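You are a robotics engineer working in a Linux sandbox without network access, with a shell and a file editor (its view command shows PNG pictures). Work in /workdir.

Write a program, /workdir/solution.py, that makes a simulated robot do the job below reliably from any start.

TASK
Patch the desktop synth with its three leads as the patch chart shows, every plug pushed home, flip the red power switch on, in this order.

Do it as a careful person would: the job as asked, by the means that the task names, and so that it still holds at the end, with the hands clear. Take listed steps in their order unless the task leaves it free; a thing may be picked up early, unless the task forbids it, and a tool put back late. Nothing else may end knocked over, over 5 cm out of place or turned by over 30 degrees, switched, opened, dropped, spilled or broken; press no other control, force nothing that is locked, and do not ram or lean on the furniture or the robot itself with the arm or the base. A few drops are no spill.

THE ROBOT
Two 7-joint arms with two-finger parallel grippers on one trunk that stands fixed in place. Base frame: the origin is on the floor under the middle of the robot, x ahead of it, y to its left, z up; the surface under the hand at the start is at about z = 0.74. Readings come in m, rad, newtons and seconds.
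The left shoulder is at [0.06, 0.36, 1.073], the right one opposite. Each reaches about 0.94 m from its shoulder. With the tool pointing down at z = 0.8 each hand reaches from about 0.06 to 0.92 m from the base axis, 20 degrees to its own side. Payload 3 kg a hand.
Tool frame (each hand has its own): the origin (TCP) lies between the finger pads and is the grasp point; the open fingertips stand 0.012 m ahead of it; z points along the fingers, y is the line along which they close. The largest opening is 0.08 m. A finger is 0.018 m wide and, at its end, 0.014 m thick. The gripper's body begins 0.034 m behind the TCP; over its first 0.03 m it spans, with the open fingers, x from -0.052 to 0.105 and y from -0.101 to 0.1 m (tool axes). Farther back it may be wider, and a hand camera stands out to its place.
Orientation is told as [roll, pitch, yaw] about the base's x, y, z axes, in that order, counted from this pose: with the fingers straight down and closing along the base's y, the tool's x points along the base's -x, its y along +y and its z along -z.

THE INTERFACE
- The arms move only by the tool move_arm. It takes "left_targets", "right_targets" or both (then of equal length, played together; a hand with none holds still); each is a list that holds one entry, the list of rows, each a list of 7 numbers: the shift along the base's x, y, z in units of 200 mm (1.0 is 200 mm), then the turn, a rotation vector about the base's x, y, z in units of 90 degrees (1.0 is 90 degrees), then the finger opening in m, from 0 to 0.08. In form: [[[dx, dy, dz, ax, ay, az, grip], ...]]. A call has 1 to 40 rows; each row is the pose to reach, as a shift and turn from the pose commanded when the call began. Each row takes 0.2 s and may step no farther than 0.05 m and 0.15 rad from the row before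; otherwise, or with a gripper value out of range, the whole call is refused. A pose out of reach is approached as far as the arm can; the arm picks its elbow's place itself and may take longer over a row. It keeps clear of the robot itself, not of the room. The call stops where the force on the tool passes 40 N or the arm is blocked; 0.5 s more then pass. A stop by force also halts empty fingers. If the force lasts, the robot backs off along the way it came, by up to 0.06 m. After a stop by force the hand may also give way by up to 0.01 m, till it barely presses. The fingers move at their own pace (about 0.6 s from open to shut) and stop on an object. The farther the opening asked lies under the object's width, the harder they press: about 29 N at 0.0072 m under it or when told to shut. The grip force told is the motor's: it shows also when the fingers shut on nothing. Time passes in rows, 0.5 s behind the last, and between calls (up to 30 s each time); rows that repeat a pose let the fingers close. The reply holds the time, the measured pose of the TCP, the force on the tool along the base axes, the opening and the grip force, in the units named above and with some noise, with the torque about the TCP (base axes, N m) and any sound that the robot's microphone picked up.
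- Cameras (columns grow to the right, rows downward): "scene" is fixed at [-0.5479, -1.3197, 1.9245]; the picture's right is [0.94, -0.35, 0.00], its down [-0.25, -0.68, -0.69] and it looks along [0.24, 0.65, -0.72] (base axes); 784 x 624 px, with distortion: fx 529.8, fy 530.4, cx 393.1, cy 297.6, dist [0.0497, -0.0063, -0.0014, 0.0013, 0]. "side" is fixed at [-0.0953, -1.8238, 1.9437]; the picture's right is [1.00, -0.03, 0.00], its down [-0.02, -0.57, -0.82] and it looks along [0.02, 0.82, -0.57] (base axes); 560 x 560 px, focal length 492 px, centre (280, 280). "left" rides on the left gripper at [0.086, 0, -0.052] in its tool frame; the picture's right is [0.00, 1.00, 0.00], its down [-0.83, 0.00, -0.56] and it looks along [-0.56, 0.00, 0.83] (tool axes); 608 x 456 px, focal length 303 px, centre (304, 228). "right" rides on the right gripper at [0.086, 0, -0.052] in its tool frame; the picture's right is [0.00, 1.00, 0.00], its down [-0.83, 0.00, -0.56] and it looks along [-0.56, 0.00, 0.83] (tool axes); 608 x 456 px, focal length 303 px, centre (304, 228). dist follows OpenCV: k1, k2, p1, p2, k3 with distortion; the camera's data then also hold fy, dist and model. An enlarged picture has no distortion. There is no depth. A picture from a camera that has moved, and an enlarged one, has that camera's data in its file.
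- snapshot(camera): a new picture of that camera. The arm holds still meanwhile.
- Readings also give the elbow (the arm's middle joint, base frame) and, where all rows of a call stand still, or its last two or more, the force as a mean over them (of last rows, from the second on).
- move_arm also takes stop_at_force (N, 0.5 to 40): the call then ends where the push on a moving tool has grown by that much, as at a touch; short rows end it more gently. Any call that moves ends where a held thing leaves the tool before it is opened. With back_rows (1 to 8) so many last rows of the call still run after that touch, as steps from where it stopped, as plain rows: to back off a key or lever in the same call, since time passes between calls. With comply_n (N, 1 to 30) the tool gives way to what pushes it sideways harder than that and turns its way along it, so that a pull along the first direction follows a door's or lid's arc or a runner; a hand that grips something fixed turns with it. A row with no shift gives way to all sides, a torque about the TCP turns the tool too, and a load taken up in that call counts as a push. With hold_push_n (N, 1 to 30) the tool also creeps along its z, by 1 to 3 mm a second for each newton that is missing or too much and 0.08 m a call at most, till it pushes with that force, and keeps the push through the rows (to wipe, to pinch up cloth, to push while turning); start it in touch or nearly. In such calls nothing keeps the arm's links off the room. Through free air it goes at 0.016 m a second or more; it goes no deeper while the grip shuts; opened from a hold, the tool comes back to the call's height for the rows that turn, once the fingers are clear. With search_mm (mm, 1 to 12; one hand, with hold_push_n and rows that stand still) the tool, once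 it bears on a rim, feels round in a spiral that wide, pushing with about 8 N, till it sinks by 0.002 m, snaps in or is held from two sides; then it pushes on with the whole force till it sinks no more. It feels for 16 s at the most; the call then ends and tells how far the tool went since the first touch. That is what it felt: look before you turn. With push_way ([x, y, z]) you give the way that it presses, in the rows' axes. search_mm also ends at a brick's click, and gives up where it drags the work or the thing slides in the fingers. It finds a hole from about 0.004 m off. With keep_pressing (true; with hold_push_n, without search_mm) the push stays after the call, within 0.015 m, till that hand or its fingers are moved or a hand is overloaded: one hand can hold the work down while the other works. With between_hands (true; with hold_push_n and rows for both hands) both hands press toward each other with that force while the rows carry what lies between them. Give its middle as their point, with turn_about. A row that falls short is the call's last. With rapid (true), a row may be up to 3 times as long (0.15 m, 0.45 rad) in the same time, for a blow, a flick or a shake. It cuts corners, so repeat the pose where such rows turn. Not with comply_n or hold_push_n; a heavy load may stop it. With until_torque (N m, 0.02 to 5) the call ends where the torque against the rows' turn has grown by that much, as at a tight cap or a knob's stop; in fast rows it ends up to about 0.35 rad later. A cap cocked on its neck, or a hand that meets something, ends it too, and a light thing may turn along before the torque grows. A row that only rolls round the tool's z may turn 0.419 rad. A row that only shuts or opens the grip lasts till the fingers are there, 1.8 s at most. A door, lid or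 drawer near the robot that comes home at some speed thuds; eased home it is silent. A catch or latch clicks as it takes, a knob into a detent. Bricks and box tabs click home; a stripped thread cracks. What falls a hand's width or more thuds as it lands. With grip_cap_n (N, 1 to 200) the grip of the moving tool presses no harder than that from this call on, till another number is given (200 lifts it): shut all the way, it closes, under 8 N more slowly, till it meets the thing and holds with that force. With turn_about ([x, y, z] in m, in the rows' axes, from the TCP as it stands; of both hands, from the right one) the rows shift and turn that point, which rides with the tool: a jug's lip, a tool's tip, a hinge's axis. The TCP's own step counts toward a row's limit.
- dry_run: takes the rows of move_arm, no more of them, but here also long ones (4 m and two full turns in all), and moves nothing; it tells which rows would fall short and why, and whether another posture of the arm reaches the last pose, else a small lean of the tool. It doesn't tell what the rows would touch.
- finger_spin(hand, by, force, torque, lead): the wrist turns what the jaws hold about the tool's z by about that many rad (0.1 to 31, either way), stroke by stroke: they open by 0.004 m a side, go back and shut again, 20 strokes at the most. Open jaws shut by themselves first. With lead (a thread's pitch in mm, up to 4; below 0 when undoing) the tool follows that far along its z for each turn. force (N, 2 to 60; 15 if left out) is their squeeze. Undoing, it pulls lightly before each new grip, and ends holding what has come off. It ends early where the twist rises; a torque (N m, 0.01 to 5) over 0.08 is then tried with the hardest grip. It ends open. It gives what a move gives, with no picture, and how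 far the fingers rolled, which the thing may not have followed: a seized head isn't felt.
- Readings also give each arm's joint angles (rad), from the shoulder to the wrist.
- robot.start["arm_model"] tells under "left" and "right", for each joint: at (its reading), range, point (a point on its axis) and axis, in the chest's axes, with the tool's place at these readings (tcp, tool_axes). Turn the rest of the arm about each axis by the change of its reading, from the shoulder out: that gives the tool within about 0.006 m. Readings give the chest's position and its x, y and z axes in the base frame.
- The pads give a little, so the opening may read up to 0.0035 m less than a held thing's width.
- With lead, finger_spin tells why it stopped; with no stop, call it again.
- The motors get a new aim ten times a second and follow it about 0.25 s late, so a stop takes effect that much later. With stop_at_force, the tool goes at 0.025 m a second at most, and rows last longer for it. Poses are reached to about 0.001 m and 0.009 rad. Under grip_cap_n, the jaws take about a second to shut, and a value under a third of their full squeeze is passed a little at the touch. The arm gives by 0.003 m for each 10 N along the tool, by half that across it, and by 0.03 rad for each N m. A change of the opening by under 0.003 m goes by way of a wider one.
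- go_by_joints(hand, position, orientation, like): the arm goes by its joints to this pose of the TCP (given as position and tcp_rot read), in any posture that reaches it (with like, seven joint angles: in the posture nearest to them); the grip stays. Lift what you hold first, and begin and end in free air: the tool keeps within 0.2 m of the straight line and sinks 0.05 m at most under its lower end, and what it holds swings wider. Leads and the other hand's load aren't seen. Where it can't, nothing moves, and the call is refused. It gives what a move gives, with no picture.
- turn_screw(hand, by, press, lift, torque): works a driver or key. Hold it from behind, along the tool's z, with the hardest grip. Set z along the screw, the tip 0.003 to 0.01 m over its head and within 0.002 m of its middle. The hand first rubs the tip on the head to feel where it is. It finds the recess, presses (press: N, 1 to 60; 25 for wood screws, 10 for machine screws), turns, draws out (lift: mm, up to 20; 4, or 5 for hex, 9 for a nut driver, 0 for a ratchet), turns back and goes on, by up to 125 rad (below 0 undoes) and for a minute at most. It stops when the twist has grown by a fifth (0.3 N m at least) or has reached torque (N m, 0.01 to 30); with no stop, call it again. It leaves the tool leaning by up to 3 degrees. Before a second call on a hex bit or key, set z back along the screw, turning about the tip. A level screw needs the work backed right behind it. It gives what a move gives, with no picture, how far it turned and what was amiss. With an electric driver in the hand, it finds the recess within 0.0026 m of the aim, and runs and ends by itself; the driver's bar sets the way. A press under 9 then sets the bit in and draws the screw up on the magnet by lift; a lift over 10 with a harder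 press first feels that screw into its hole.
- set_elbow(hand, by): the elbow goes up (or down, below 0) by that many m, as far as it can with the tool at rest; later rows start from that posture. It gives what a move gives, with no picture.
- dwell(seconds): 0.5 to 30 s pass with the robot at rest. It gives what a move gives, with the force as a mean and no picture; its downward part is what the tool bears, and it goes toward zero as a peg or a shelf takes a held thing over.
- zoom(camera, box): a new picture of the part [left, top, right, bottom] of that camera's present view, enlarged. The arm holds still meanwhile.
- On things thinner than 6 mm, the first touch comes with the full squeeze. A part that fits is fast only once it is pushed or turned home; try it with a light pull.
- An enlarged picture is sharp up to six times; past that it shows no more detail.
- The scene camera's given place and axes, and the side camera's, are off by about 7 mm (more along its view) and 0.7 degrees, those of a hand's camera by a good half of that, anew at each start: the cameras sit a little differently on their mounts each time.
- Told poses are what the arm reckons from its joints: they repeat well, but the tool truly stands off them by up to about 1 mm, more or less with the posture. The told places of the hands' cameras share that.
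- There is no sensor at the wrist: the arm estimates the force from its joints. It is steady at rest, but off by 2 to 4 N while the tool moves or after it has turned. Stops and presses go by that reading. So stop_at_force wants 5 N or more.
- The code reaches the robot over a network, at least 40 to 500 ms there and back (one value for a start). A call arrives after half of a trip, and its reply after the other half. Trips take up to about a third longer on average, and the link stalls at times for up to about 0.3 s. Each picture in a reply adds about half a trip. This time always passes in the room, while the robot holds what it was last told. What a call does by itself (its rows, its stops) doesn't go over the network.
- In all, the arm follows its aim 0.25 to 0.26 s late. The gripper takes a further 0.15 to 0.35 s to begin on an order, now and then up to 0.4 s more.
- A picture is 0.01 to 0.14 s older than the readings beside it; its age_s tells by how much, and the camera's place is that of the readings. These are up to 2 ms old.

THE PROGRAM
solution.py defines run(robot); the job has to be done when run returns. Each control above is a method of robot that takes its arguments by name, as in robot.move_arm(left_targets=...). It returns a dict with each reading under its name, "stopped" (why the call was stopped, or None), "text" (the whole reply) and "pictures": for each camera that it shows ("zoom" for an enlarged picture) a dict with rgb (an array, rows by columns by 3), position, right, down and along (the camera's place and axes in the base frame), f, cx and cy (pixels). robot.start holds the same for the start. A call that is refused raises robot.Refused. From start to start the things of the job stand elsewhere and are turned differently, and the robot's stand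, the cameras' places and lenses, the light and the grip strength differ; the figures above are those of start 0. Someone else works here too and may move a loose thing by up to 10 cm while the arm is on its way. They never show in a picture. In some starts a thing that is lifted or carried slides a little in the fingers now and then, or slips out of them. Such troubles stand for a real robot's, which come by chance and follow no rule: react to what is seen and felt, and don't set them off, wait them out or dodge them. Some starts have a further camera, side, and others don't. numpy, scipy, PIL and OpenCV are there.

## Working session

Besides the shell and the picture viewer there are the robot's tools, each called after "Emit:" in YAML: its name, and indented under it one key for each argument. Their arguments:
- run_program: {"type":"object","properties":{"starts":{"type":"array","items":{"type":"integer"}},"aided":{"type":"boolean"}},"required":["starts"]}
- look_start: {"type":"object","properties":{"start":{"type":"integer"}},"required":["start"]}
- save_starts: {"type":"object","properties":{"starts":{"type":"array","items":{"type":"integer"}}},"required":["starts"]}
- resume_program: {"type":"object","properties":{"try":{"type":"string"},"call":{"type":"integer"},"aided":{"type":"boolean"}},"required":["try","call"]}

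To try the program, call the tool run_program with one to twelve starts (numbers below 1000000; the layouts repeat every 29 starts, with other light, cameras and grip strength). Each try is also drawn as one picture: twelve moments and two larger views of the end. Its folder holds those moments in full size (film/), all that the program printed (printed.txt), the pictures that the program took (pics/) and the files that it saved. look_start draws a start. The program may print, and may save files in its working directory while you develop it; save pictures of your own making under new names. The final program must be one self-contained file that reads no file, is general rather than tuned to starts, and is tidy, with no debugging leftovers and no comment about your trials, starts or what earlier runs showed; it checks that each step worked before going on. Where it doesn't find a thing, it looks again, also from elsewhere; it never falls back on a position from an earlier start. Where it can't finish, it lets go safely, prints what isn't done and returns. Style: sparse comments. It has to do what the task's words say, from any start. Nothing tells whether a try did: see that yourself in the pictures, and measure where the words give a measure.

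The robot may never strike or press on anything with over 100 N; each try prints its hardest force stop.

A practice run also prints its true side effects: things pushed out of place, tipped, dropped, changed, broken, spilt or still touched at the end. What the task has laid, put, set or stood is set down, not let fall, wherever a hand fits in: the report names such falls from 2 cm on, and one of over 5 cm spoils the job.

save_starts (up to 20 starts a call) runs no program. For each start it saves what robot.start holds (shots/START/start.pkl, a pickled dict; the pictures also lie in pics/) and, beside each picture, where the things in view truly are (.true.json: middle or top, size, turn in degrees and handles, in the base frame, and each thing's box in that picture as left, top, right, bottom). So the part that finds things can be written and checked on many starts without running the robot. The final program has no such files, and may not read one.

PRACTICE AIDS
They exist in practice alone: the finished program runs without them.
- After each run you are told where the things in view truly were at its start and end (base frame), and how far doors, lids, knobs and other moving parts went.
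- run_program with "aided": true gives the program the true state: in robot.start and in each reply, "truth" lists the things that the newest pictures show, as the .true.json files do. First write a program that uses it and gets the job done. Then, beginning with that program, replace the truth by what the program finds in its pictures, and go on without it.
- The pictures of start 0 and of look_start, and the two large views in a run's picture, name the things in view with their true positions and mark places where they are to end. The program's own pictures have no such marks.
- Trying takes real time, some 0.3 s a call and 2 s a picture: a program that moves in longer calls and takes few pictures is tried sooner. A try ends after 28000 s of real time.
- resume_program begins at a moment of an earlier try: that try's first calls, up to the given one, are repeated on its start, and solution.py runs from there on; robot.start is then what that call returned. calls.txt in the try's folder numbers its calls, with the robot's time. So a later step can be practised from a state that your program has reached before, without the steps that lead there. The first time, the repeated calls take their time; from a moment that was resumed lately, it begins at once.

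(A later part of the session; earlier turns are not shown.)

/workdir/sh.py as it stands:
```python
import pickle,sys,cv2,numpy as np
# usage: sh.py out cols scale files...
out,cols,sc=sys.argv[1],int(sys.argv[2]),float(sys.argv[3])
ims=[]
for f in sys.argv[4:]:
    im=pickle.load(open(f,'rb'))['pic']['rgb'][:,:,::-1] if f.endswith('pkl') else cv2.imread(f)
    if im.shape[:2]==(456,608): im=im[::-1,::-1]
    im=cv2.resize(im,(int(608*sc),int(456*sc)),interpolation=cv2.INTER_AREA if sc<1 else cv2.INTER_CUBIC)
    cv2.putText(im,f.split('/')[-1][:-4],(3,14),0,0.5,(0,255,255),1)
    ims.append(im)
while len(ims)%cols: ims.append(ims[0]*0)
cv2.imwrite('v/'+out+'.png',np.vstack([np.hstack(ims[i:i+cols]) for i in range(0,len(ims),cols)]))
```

```bash
cd /workdir && grep -v '^    T' runs/006_start0/log.txt | cut -c1-200 | sed -n '14,200p'
```

```text
14 snapshot right _run_code<_run_module_as_main
15 snapshot right _run_code<_run_module_as_main
16 t26 pick<_run_code r [551.8  32.3 899.7] [ 0.  -0.1 73.9] F [1.5, -1.4, 3.3] w80.1 
17 snapshot right pick<_run_code
found [array([ 0.5,  0.4, -0.4]), array([ 41.1, -11. ,  -0.4])]
18 t29 pick<_run_code r [552.5  34.4 784.2] [  0.2 -30.2  74. ] F [0.6, -1.0, 3.9] w28.3 
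19 t31 pick<_run_code r [552.6  34.6 755.4] [  0.1 -30.2  73.9] F [-1.1, 0.3, 1.7] w28.0 
20 snapshot left pick<_run_code
21 t32 pick<_run_code r [552.3  34.7 755.4] [  0.1 -30.2  74. ] F [-1.6, 1.0, 2.5] w12.9 
22 t35 _run_code<_run_module_as_main r [560.9  83.1 810.2] [  0.  -30.2  -1.1] F [-0.1, 1.3, -4.3] w12.9 
23 t37 insert<_run_code l [604.8 272.3 864.7] [ -0.1 -29.9 -91.1] F [1.5, -0.1, -1.1] w80.1 
23 t37 insert<_run_code r [612.7  82.2 782.5] [  0.  -30.2  -1. ] F [-0.4, 2.1, -5.2] w12.9 
24 snapshot right insert<_run_code
25 snapshot left insert<_run_code
26 zoom left insert<_run_code
held 2 7 obs-own [0.3 0.8 0.1] q1.48 vs guess [ 0.5 -0.   0.6] vs truth [-0.8 -0.1  0.3] [0.2 0. ]
27 t39 insert<_run_code r [621.8  82.7 782.9] [  0.  -30.2  -1. ] F [-1.2, 0.5, -4.9] w12.9 
28 t42 insert<_run_code r [637.1  81.7 782.6] [ -0.1 -30.2  -1.1] F [-2.0, -2.7, 0.1] w12.9 
depth [11.  -0.4 -0.1]
29 t45 insert<_run_code r [656.6  82.  782.5] [ -0.2 -30.   -1.1] F [-11.7, -2.4, 2.7] w12.9 
    !! ['heard: snap']
depth [30.5 -0.1 -0.2]
30 snapshot right insert<_run_code
moved 2 [ 0.3 -0.3 -0.2]
31 zoom left insert<_run_code
32 t46 insert<_run_code r [656.6  81.8 782.3] [  0.  -30.1  -1. ] F [0.9, 1.8, 0.6] w12.9 
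33 t47 insert<_run_code r [656.6  81.8 782.3] [  0.  -30.1  -1. ] F [0.8, 2.6, 0.3] w20.6 
34 t49 insert<_run_code l [566.4 408.8 939.9] [  0.2 -19.9 -91.1] F [0.8, 0.2, -0.8] w80.1 
34 t49 insert<_run_code r [625.9  82.  922.2] [  0.  -30.1  -1. ] F [1.6, 1.8, -0.9] w20.6 
35 snapshot left insert<_run_code
36 t51 _run_code<_run_module_as_main r [ 600.  -149.7  949.8] [0.2 0.  0.1] F [0.3, -0.9, 0.0] w20.6 
37 snapshot right _run_code<_run_module_as_main
38 t53 pick<_run_code r [ 670.9 -230.1  900.3] [ 0.2 -0.2  3.1] F [0.6, 0.5, 0.7] w80.1 
39 snapshot right pick<_run_code
found [array([-2.3, 42.2, -0.5]), array([ 0.2,  0.2, -0.5])]
40 t55 pick<_run_code r [ 674.3 -229.5  785.6] [  0.1 -30.1   3. ] F [0.9, 0.5, 0.2] w28.3 
41 t57 pick<_run_code r [ 673.7 -229.5  755.8] [  0.1 -30.    3. ] F [-0.1, 0.5, 0.2] w28.3 
42 snapshot left pick<_run_code
43 t58 pick<_run_code r [ 673.6 -230.1  755.6] [  0. -30.   3.] F [-0.1, -0.5, 2.9] w12.9 
44 t61 _run_code<_run_module_as_main r [ 544.  -226.9  859.9] [  0.1 -30.   -1.2] F [0.2, 1.6, 0.0] w12.9 
45 t62 _run_code<_run_module_as_main r [ 544.8 -227.   900.3] [ -0.2 -29.9  -0.9] F [-0.7, 2.7, 0.2] w12.9 
46 snapshot left _run_code<_run_module_as_main
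47 t64 _run_code<_run_module_as_main r [ 544.4 -227.4  950.3] [ -0.2 -29.8  -0.9] F [0.6, 0.9, -0.5] w12.9 
48 snapshot left _run_code<_run_module_as_main
49 t66 _run_code<_run_module_as_main r [ 544.5 -226.8 1000.7] [  0.3 -30.   -1.2] F [0.7, 1.3, -0.8] w12.9 
50 snapshot left _run_code<_run_module_as_main
51 t69 _run_code<_run_module_as_main r [541.9 143.1 999.7] [  0.2 -30.   -1.2] F [0.3, 1.1, 0.4] w12.9 
52 snapshot left _run_code<_run_module_as_main
53 t72 _run_code<_run_module_as_main r [541.6 144.  799.3] [  0.3 -30.   -1.2] F [-0.6, 1.3, 0.7] w12.9 
54 snapshot left _run_code<_run_module_as_main
55 t74 insert<_run_code l [604.6 332.2 864.9] [ -0.1 -29.7 -91.1] F [0.8, -0.2, -1.4] w80.1 
55 t74 insert<_run_code r [613.7 141.9 783. ] [  0.3 -30.   -1.2] F [-1.0, -0.2, -1.2] w12.9 
56 snapshot right insert<_run_code
57 snapshot left insert<_run_code
58 zoom left insert<_run_code
held 0 4 obs-own [0.6 0.4 0.1] q1.39 vs guess [ 1.5 -0.   1.8] vs truth [ 0.2  0.5 -0.2] [0.3 0. ]
59 t76 insert<_run_code r [622.1 141.7 781.4] [  0.3 -30.   -1.2] F [0.0, 0.8, 0.7] w12.9 
60 t79 insert<_run_code r [637.5 141.7 781.4] [  0.2 -30.   -1.3] F [-1.9, -0.2, -1.8] w12.9 
depth [11.1 -0.1 -0.2]
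61 t82 insert<_run_code r [657.3 141.6 781.4] [  0.2 -29.8  -1.3] F [-10.5, -3.5, 1.7] w12.9 
    !! ['heard: snap']
depth [30.9 -0.2 -0.2]
62 snapshot right insert<_run_code
moved 0 [0. 0. 0.]
63 zoom left insert<_run_code
64 t83 insert<_run_code r [657.3 141.5 781.3] [  0.3 -29.9  -1.2] F [-0.1, -0.5, 0.5] w12.9 
65 t84 insert<_run_code r [657.3 141.5 781.4] [  0.3 -29.9  -1.2] F [0.8, -0.2, 1.1] w21.0 
66 t86 insert<_run_code l [566.1 407.5 940.2] [  0.1 -20.  -90.9] F [0.0, -1.1, 0.4] w80.1 
66 t86 insert<_run_code r [626.6 142.3 921.5] [  0.3 -29.8  -1.2] F [0.6, -0.6, 1.7] w21.0 
67 snapshot left insert<_run_code
68 t88 pick<_run_code r [624.4  28.8 900.4] [  0.   -0.2 -16.1] F [-0.3, -0.7, 0.4] w79.4 
69 snapshot right pick<_run_code
found [array([-0.1, -0.3, -0.5]), array([44.5, 60.9, -0.5])]
70 t91 pick<_run_code r [627.7  28.  785.5] [  0.1 -30.1 -15.8] F [1.2, -0.1, -0.3] w28.0 
71 t92 pick<_run_code r [627.5  27.3 755.3] [  0.  -30.  -15.8] F [0.3, -0.6, 0.8] w28.0 
72 snapshot left pick<_run_code
73 t94 pick<_run_code r [627.4  27.4 755.3] [  0.  -30.  -15.8] F [-0.6, -0.2, 0.1] w12.9 
74 t96 _run_code<_run_module_as_main r [598.  -45.2 825.3] [  0.1 -30.   -1.2] F [-0.9, 0.5, 1.0] w12.9 
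75 t100 insert<_run_code l [601.7 144.4 864.7] [ -0.1 -30.  -90.9] F [0.4, -0.9, -1.6] w80.1 
75 t100 insert<_run_code r [610.1 -46.1 823.3] [  0.  -29.9  -1.2] F [-1.5, -1.3, -0.6] w12.9 
76 snapshot right insert<_run_code
77 snapshot left insert<_run_code
78 zoom left insert<_run_code
held 3 7 obs-own [0.6 0.1 0.3] q1.62 vs guess [ 0.5 -0.   0.7] vs truth [-0.4  0.4 -0.1] [-0.1  0. ]
79 t102 insert<_run_code r [619.1 -46.3 822.5] [  0.1 -29.9  -1.2] F [-1.9, 0.6, 0.5] w12.9 
80 t104 insert<_run_code r [634.6 -46.1 822.5] [  0.  -29.9  -1.3] F [-0.4, -1.5, 1.1] w12.9 
depth [11.3 -0.2  0.4]
81 t108 insert<_run_code r [654.1 -46.3 822.3] [  0.  -29.5  -1.3] F [-12.8, -0.9, 0.5] w12.6 
    !! ['heard: snap']
depth [30.8 -0.4  0.2]
82 snapshot right insert<_run_code
moved 4 [0.4 0.3 0.1]
83 zoom left insert<_run_code
84 t109 insert<_run_code r [654.1 -46.3 822.2] [  0.1 -29.7  -1.2] F [-0.3, 1.3, -1.2] w12.6 
85 t110 insert<_run_code r [654.  -46.3 822.2] [ -0.1 -30.2  -1.1] F [0.3, 0.5, -0.9] w20.6 
86 t112 insert<_run_code l [566.  407.4 940.6] [  0.  -20.1 -90.8] F [-0.9, 0.3, -1.3] w80.1 
86 t112 insert<_run_code r [624.2 -45.5 961.9] [ -0.1 -30.2  -1.1] F [-1.7, 0.6, -1.3] w20.6 
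87 snapshot left insert<_run_code
88 t117 pick<_run_code r [525.3  40.3 900.6] [  -0.1   -0.2 -106.9] F [0.3, 0.7, -5.5] w80.1 
89 snapshot right pick<_run_code
found [array([-2.5, -4. , -8.3])]
90 t119 pick<_run_code r [524.7  37.1 784.9] [   0.2  -30.2 -107.2] F [0.7, 1.3, -5.6] w28.0 
91 t121 pick<_run_code r [524.3  35.6 760.7] [  -0.4  -30.1 -106.4] F [-1.4, -0.2, 0.6] w28.0 
    !! ['right hand out of reach, approached as far as the arm can: row 6 (row 6: joint 2, 7 at its end (1 is at the shoulder); short by 0.006 m and 0.017 rad)']
92 snapshot left pick<_run_code
93 t122 pick<_run_code r [524.2  35.6 760.9] [  -0.4  -29.5 -106.4] F [-1.5, -0.1, 0.1] w12.9 
94 t127 _run_code<_run_module_as_main r [595.6  80.2 876.5] [ -0.4 -29.7  -0.5] F [-1.3, -0.3, 5.0] w12.6 
95 snapshot left _run_code<_run_module_as_main
96 t128 _run_code<_run_module_as_main r [597.9 -12.7 876.3] [ -0.3 -29.8  -0.6] F [-0.6, 0.0, 4.7] w12.6 
97 t133 insert<_run_code l [602.4 179.8 865.2] [  0.2 -29.9 -91.1] F [0.9, -0.7, -0.7] w80.1 
97 t133 insert<_run_code r [610.4 -12.8 828.7] [ -0.3 -29.8  -0.5] F [-0.5, -0.6, 5.5] w12.3 
98 snapshot right insert<_run_code
99 snapshot left insert<_run_code
100 zoom left insert<_run_code
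held 2 5 obs-own [ 0.2 -0.2  0.6] q1.58 vs guess [-1.9  0.   7.3] vs truth [ 0.6 -0.4  0.5] [4.9 5. ]
101 t135 insert<_run_code r [622.2 -13.2 825.7] [ -0.6 -24.5  -0.1] F [-0.3, 0.0, 5.0] w12.3 
102 t137 insert<_run_code r [628.6 -12.6 825.6] [ -0.6 -24.5  -0.1] F [-2.3, 0.7, 0.3] w12.3 STOP stopped in row 7 (right hand): the force on the tool changed by as much as was asked; the commanded po
    !! ["stopped in row 7 (right hand): the force on the tool changed by as much as was asked; the commanded pose now lies on the row's line, as far along as the tool got"]
depth [ 1.4 -1.9  5.5]
103 t140 insert<_run_code r [650.  -11.7 821.8] [ -0.1 -25.   -1. ] F [3.3, 1.3, -2.4] w12.6 STOP stopped in row 15 (right hand): the force on the tool changed by as much as was asked; the commanded p
    !! ["stopped in row 15 (right hand): the force on the tool changed by as much as was asked; the commanded pose now lies on the row's line, as far along as the tool got"]
depth [22.8 -1.   1.7]
104 snapshot right insert<_run_code
moved 0 [0. 0. 0.]
105 zoom left insert<_run_code
106 t141 insert<_run_code r [650.  -11.8 821.9] [ -0.1 -24.9  -0.9] F [3.8, 2.3, -4.4] w12.6 
107 t143 insert<_run_code r [650.  -11.8 821.9] [ -0.1 -25.   -1. ] F [0.5, -0.2, -1.1] w20.6 
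108 t145 insert<_run_code l [566.2 408.7 939.6] [  0.3 -20.  -91.2] F [-0.8, -1.0, -2.0] w80.1 
108 t145 insert<_run_code r [619.3 -12.4 962.6] [ -0.1 -24.9  -1. ] F [0.6, -0.1, 0.0] w20.6 
109 snapshot left insert<_run_code
110 t147 _run_code<_run_module_as_main r [608.7  46.7 961. ] [ 0.2 11.5 -0.9] F [0.3, -1.0, 1.0] w80.1 
111 snapshot right _run_code<_run_module_as_main
```

```bash
cd /workdir && grep -v '^    T' runs/006_start11/log.txt | cut -c1-230 | sed -n '30,62p'
```

```text
27 t39 insert<_run_code r [608.8  25.7 782.1] [  0.1 -29.7  -4.7] F [-1.9, -1.9, 0.0] w12.6 
28 t41 insert<_run_code r [624.1  24.5 781.8] [  0.1 -29.3  -4.4] F [-1.8, 2.2, -1.4] w12.6 
depth [11.2 -0.7 -0.4]
29 t45 insert<_run_code r [643.1  23.8 781.7] [  0.  -29.2  -4.5] F [-12.6, 1.5, 1.2] w12.6 
    !! ['heard: snap']
depth [30.2 -1.4 -0.5]
30 snapshot right insert<_run_code
moved 2 [-0.   0.1  0. ]
31 zoom left insert<_run_code
32 t46 insert<_run_code r [643.   23.8 781.6] [  0.1 -29.4  -4.6] F [-0.5, 1.7, 0.5] w12.6 
33 t47 insert<_run_code r [643.1  23.8 781.6] [  0.1 -29.4  -4.6] F [0.6, 0.8, 1.0] w20.7 
34 t48 insert<_run_code l [571.8 354.3 938.9] [  0.3 -19.9 -94.7] F [0.5, -2.7, -0.5] w79.9 
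34 t48 insert<_run_code r [613.1  26.3 921.5] [  0.1 -29.4  -4.6] F [2.2, 1.1, -2.0] w20.7 
35 snapshot left insert<_run_code
36 t50 _run_code<_run_module_as_main r [ 600.3 -149.8  949.6] [ 0.  -0.1  0.1] F [0.0, -1.3, -0.8] w20.7 
37 snapshot right _run_code<_run_module_as_main
38 t52 pick<_run_code r [ 660.5 -265.1  900.4] [ 0.1  0.1 -9. ] F [0.9, -1.5, -0.8] w79.9 
39 snapshot right pick<_run_code
found [array([-0.2, -1.8, -0.5]), array([ 6.6, 39.8, -0.4])]
40 t55 pick<_run_code r [ 662.9 -266.5  791.2] [  1.1 -29.7  -9.5] F [1.2, -1.3, 0.5] w28.1 STOP stopped in row 6 (right hand): the force on the tool passed its limit at 64 N (the readings are from after the stop); the commanded p
    !! ['stops so far: 1, the hardest at 64 N', 'stopped in row 6 (right hand): the force on the tool passed its limit at 64 N (the readings are from after the stop); the commanded pose is now the measured one']
41 t56 pick<_run_code r [ 662.4 -268.   777.7] [  0.  -29.7  -9.1] F [0.2, -1.3, -1.6] w28.1 STOP stopped in row 4 (right hand): the force on the tool changed by as much as was asked; the commanded pose now lies on the row's line,
    !! ['stops so far: 1, the hardest at 64 N', "stopped in row 4 (right hand): the force on the tool changed by as much as was asked; the commanded pose now lies on the row's line, as far along as the tool got"]
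42 snapshot left pick<_run_code
43 t58 pick<_run_code r [ 662.6 -268.1  777.7] [ -0.1 -29.7  -9.1] F [0.3, -1.0, -1.5] w0.0 
    !! ['stops so far: 1, the hardest at 64 N']
44 t60 _run_code<_run_module_as_main r [ 513.1 -255.2  859.5] [ -0.1 -30.   -4.8] F [0.7, -2.1, -2.9] w0.0 
    !! ['stops so far: 1, the hardest at 64 N']
45 t62 _run_code<_run_module_as_main r [ 513.2 -255.4  900.1] [ -0.2 -29.9  -4.8] F [-0.1, -2.2, -2.4] w0.0 
    !! ['stops so far: 1, the hardest at 64 N']
46 snapshot left _run_code<_run_module_as_main
47 t63 _run_code<_run_module_as_main r [ 513.7 -255.5  949.8] [ -0.2 -30.   -4.8] F [-0.3, -2.8, -0.8] w0.0 
    !! ['stops so far: 1, the hardest at 64 N']
```

```bash
cd /workdir && python sh.py a 2 0.9 runs/006_start11/p037.pkl runs/006_start11/p039.pkl runs/006_start0/p111.pkl runs/006_start0/p089.pkl; ls runs/006_start11/film
```

```text
00_0s.png
01_14s.png
02_26s.png
03_37s.png
04_50s.png
05_62s.png
06_74s.png
07_90s.png
08_104s.png
09_117s.png
10_134s.png
11_147s.png
```

View /workdir/v/a.png

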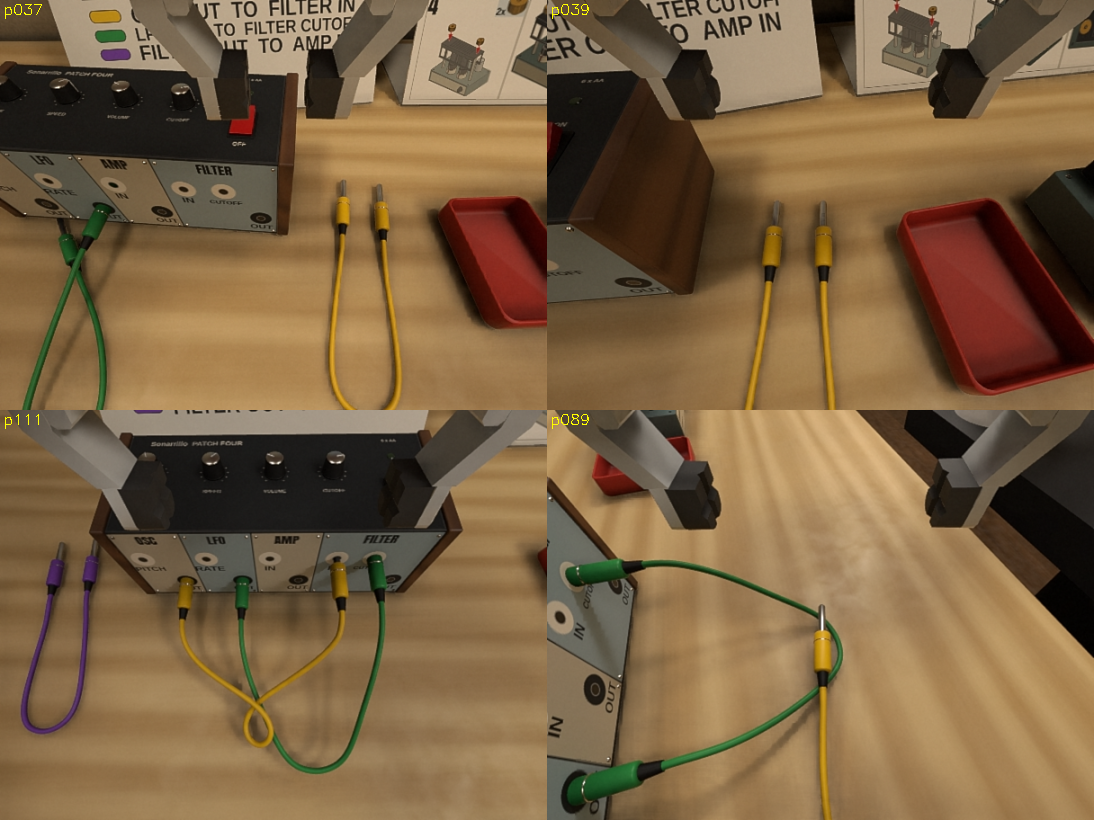

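```bash
cd /workdir && nproc && ls runs/005_start2 shots/3 shots/3/pics && cat dev/t1.py && python - <<'E'
import cv2,numpy as np,pickle,json,glob
ims=[]
for s in range(15):
    st=pickle.load(open(f'shots/{s}/start.pkl','rb'))
    P=st['pictures']['scene']
    R=np.column_stack([P[k] for k in('right','down','along')])
    xs=np.linspace(1.15,0.25,270); ys=np.linspace(0.65,-0.65,390)
    X,Y=np.meshgrid(xs,ys,indexing='ij'); pts=np.stack([X,Y,X*0+0.74],-1)
    acc=np.zeros((270,390,3),np.uint8)
    for h in ('scene','left','right'):
        P=st['pictures'][h]; R=np.column_stack([P[k] for k in('right','down','along')])
        l=(pts-np.array(P['position']))@R
        u=(P['cx']+P['f']*l[...,0]/l[...,2]).astype(np.float32); v=(P['cy']+P['f']*l[...,1]/l[...,2]).astype(np.float32)
        im=cv2.remap(np.array(P['rgb']),u,v,cv2.INTER_LINEAR)
        ok=(im.sum(2)>0)
        if h=='left': ok&=(Y>0)&(v<340)
        if h=='right': ok&=(Y<=0)&(v<340)
        acc[ok]=im[ok]
    acc=np.ascontiguousarray(acc[...,::-1]); cv2.putText(acc,str(s),(3,18),0,0.7,(0,255,255),2); ims.append(acc)
ims.append(ims[0]*0)
cv2.imwrite('v/a.png',np.vstack([np.hstack(ims[i:i+4]) for i in range(0,16,4)]))
E
```

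```text
2
runs/005_start2:
cal_left0.pkl
cal_left1.pkl
cal_left2.pkl
cal_right0.pkl
cal_right1.pkl
cal_right2.pkl
calls.txt
chart.pkl
film
film.png
ov_left.pkl
ov_right.pkl
pics
plug_green.pkl
plug_purple.pkl
plug_yellow.pkl
printed.txt
solution.py

shots/3:
pics
start.pkl

shots/3/pics:
000_left.json
000_left.png
000_left.true.json
000_right.json
000_right.png
000_right.true.json
000_scene.json
000_scene.png
000_scene.true.json
000_side.json
000_side.png
000_side.true.json
import sys,glob,pickle; sys.path.insert(0,'dev')
from see import *
np.set_printoptions(precision=2,suppress=True,linewidth=200)
def L(R,n,h,m=np.zeros(6)):
    d=pickle.load(open(f'{R}/{n}.pkl','rb')); v=View(d['pic'],h,m); v.truth=d['reply'].get('truth'); v.last=d['last']; return v
if __name__=='__main__':
  for s in range(15):
    d=pickle.load(open(f'shots/{s}/start.pkl','rb')); import json
    sw=[t for f in glob.glob(f'shots/{s}/pics/*.true.json') for t in json.load(open(f))['things'] if 'switch' in t['name']][0]
    p=find_synth([View(d['pictures'][h],h,np.zeros(6)) for h in SIDE])
    print(s,None if p is None else ((p.to_base(SWITCH)-sw['pivot'])[:2]*1000,round(np.degrees(heading(p.R[:,0])-np.arctan2(-sw['axis'][0],sw['axis'][1])))),end=' ')
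  print()
  allres={}
  for R in sorted(glob.glob('runs/005*')):
    p=find_synth([L(R,'ov_'+h,h) for h in SIDE])
    for h in SIDE:
        vs=[L(R,f'cal_{h}{i}',h) for i in range(3)]
        T=[t for t in vs[2].truth if t['name']=='desktop synth'][0]
        sy,m,e=calibrate(vs,p)
        print(R,h,(sy.to_base([.06,0,.057])-T['centre'])*1000,round(np.degrees(heading(sy.R[:,0])),2),T['yaw']+90,m[:3]*1000,np.degrees(m[3:]),round(e,2),[len(find_jacks(v,sy,.003)) for v in vs])
        for v in vs[2:]:
            j=find_jacks(v,sy,.003)
            for n,er in zip(j,jack_errors(v,j,sy)): allres.setdefault(n,[]).append(er)
  for n in JACKS:
    if n in allres: print(n,np.mean(allres[n],0),np.std(allres[n],0))
```

View /workdir/v/a.png

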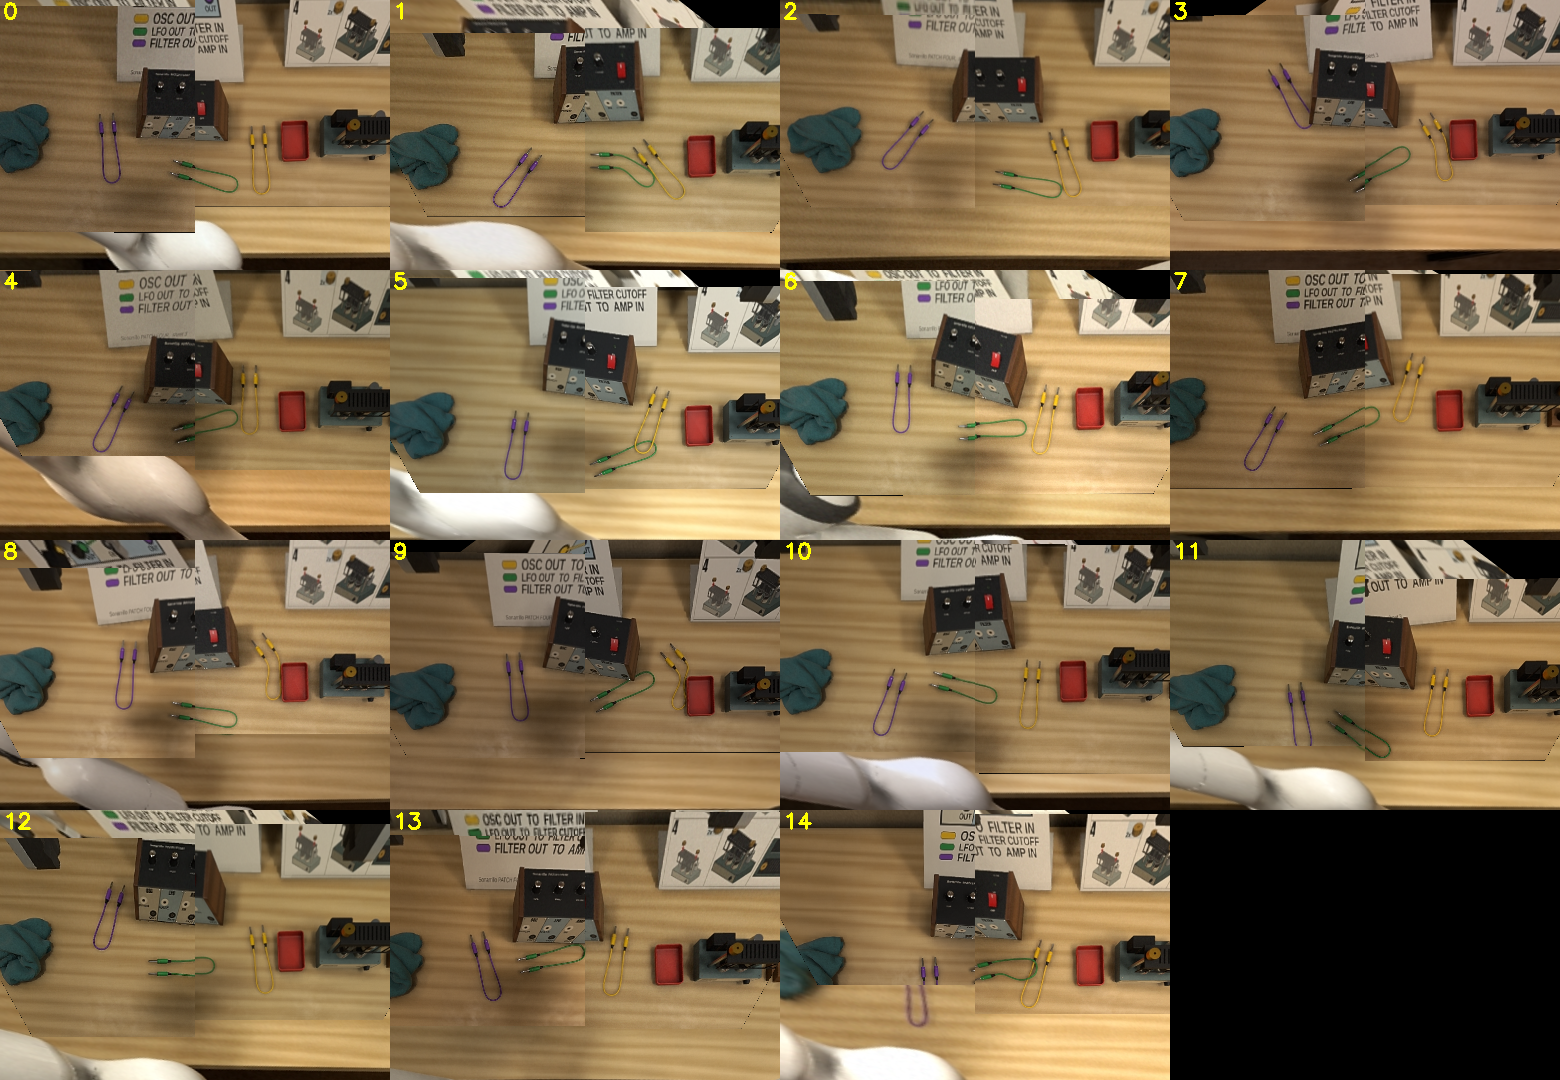

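```bash
cd /workdir && awk '/^[0-9]/{n=$1} /T (yellow|green)/{print n,$0}' runs/006_start0/log.txt | cut -c1-130 | head -50; R=runs/006_start0; python sh.py a 3 0.75 $R/p035.pkl $R/p046.pkl $R/p050.pkl $R/p052.pkl $R/p054.pkl $R/p067.pkl $R/p087.pkl $R/p095.pkl $R/p109.pkl
```

```text
1     T yellow  [([0.688, -0.187, 0.747], -87.0, 90), ([0.69, -0.229, 0.747], -87.0, 90)]
1     T green s [([0.557, 0.05, 0.747], -16.0, 90), ([0.598, 0.039, 0.747], -16.0, 90)]
21     T green s [([0.557, 0.051, 0.747], -16.0, 90), ([0.598, 0.039, 0.747], -16.0, 90)]
22     T green s [([0.578, 0.083, 0.802], -91.0, 90), ([0.598, 0.043, 0.747], -84.0, 90)]
23     T green s [([0.63, 0.081, 0.774], -91.0, 90), ([0.619, 0.034, 0.747], -96.0, 90)]
25     T green s [([0.63, 0.082, 0.774], -91.0, 90), ([0.619, 0.034, 0.747], -96.0, 90)]
27     T green s [([0.639, 0.082, 0.774], -91.0, 90), ([0.624, 0.032, 0.747], -97.0, 90)]
28     T green s [([0.654, 0.081, 0.774], -91.0, 90), ([0.635, 0.026, 0.747], -99.0, 90)]
29     T green s [([0.673, 0.081, 0.774], -92.0, 90), ([0.643, 0.023, 0.747], -105.0, 90)]
43     T yellow  [([0.688, -0.187, 0.747], -87.0, 90), ([0.69, -0.23, 0.748], -87.0, 90)]
44     T yellow  [([0.588, -0.184, 0.747], -88.0, 90), ([0.561, -0.228, 0.852], -91.0, 90)]
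45     T yellow  [([0.588, -0.182, 0.748], -73.0, 82), ([0.562, -0.228, 0.893], -91.0, 90)]
47     T yellow  [([0.519, -0.172, 0.759], -32.0, 62), ([0.561, -0.228, 0.943], -91.0, 90)]
48     T yellow  [([0.519, -0.172, 0.76], -31.0, 62), ([0.562, -0.228, 0.943], -91.0, 90)]
49     T yellow  [([0.524, -0.17, 0.766], -18.0, 48), ([0.562, -0.227, 0.993], -91.0, 90)]
50     T yellow  [([0.524, -0.17, 0.766], -18.0, 48), ([0.562, -0.228, 0.993], -91.0, 90)]
51     T yellow  [([0.502, 0.076, 0.765], -31.0, 51), ([0.559, 0.143, 0.992], -91.0, 90)]
52     T yellow  [([0.501, 0.076, 0.765], -32.0, 51), ([0.559, 0.143, 0.992], -91.0, 90)]
53     T yellow  [([0.512, 0.076, 0.748], -155.0, 90), ([0.559, 0.143, 0.792], -91.0, 90)]
53     T green s [([0.673, 0.081, 0.774], -92.0, 90), ([0.643, 0.023, 0.747], -106.0, 90)]
55     T yellow  [([0.533, 0.065, 0.749], 178.0, 85), ([0.631, 0.141, 0.776], -91.0, 90)]
59     T yellow  [([0.533, 0.065, 0.749], 178.0, 84), ([0.639, 0.141, 0.774], -91.0, 90)]
60     T yellow  [([0.533, 0.065, 0.749], 178.0, 84), ([0.655, 0.141, 0.774], -91.0, 90)]
61     T yellow  [([0.533, 0.064, 0.749], 166.0, 83), ([0.675, 0.141, 0.774], -92.0, 90)]
63     T yellow  [([0.533, 0.064, 0.75], 162.0, 82), ([0.675, 0.141, 0.774], -92.0, 90)]
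64     T yellow  [([0.533, 0.064, 0.75], 161.0, 82), ([0.675, 0.141, 0.774], -91.0, 90)]
71     T yellow  [([0.534, 0.063, 0.749], 160.0, 84), ([0.675, 0.141, 0.774], -91.0, 90)]
72     T yellow  [([0.534, 0.063, 0.749], 160.0, 83), ([0.675, 0.141, 0.774], -91.0, 90)]
74     T yellow  [([0.508, 0.04, 0.759], 152.0, 95), ([0.675, 0.141, 0.774], -91.0, 90)]
74     T green s [([0.673, 0.081, 0.774], -91.0, 90), ([0.615, -0.046, 0.817], -91.0, 90)]
75     T yellow  [([0.511, 0.036, 0.759], 156.0, 95), ([0.675, 0.141, 0.774], -91.0, 90)]
75     T green s [([0.673, 0.081, 0.774], -91.0, 90), ([0.627, -0.047, 0.815], -91.0, 90)]
79     T yellow  [([0.514, 0.032, 0.759], 159.0, 95), ([0.675, 0.141, 0.774], -91.0, 90)]
79     T green s [([0.673, 0.081, 0.774], -91.0, 90), ([0.636, -0.047, 0.814], -91.0, 90)]
80     T yellow  [([0.518, 0.026, 0.758], 162.0, 94), ([0.675, 0.141, 0.774], -91.0, 90)]
80     T green s [([0.673, 0.081, 0.774], -91.0, 90), ([0.651, -0.047, 0.814], -91.0, 90)]
81     T yellow  [([0.52, 0.022, 0.755], 164.0, 91), ([0.675, 0.141, 0.774], -91.0, 90)]
81     T green s [([0.673, 0.081, 0.774], -91.0, 90), ([0.671, -0.047, 0.814], -92.0, 90)]
85     T yellow  [([0.52, 0.022, 0.755], 163.0, 91), ([0.675, 0.141, 0.774], -91.0, 90)]
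85     T green s [([0.673, 0.081, 0.774], -91.0, 90), ([0.671, -0.047, 0.814], -92.0, 91)]
91     T yellow  [([0.52, 0.023, 0.755], 163.0, 92), ([0.675, 0.141, 0.774], -91.0, 90)]
93     T yellow  [([0.521, 0.023, 0.754], 164.0, 93), ([0.675, 0.141, 0.774], -91.0, 90)]
94     T yellow  [([0.609, 0.08, 0.871], -90.0, 94), ([0.675, 0.141, 0.774], -91.0, 90)]
94     T green s [([0.673, 0.081, 0.774], -91.0, 90), ([0.671, -0.047, 0.814], -91.0, 91)]
96     T yellow  [([0.611, -0.013, 0.871], -90.0, 95), ([0.675, 0.141, 0.774], -91.0, 90)]
97     T yellow  [([0.624, -0.013, 0.823], -90.0, 95), ([0.675, 0.14, 0.774], -91.0, 90)]
101     T yellow  [([0.635, -0.014, 0.819], -91.0, 89), ([0.675, 0.14, 0.774], -91.0, 90)]
102     T yellow  [([0.642, -0.013, 0.819], -91.0, 89), ([0.675, 0.14, 0.774], -91.0, 90)]
103     T yellow  [([0.663, -0.012, 0.815], -91.0, 89), ([0.675, 0.14, 0.774], -91.0, 90)]
107     T yellow  [([0.663, -0.012, 0.814], -92.0, 90), ([0.675, 0.14, 0.774], -91.0, 90)]
```

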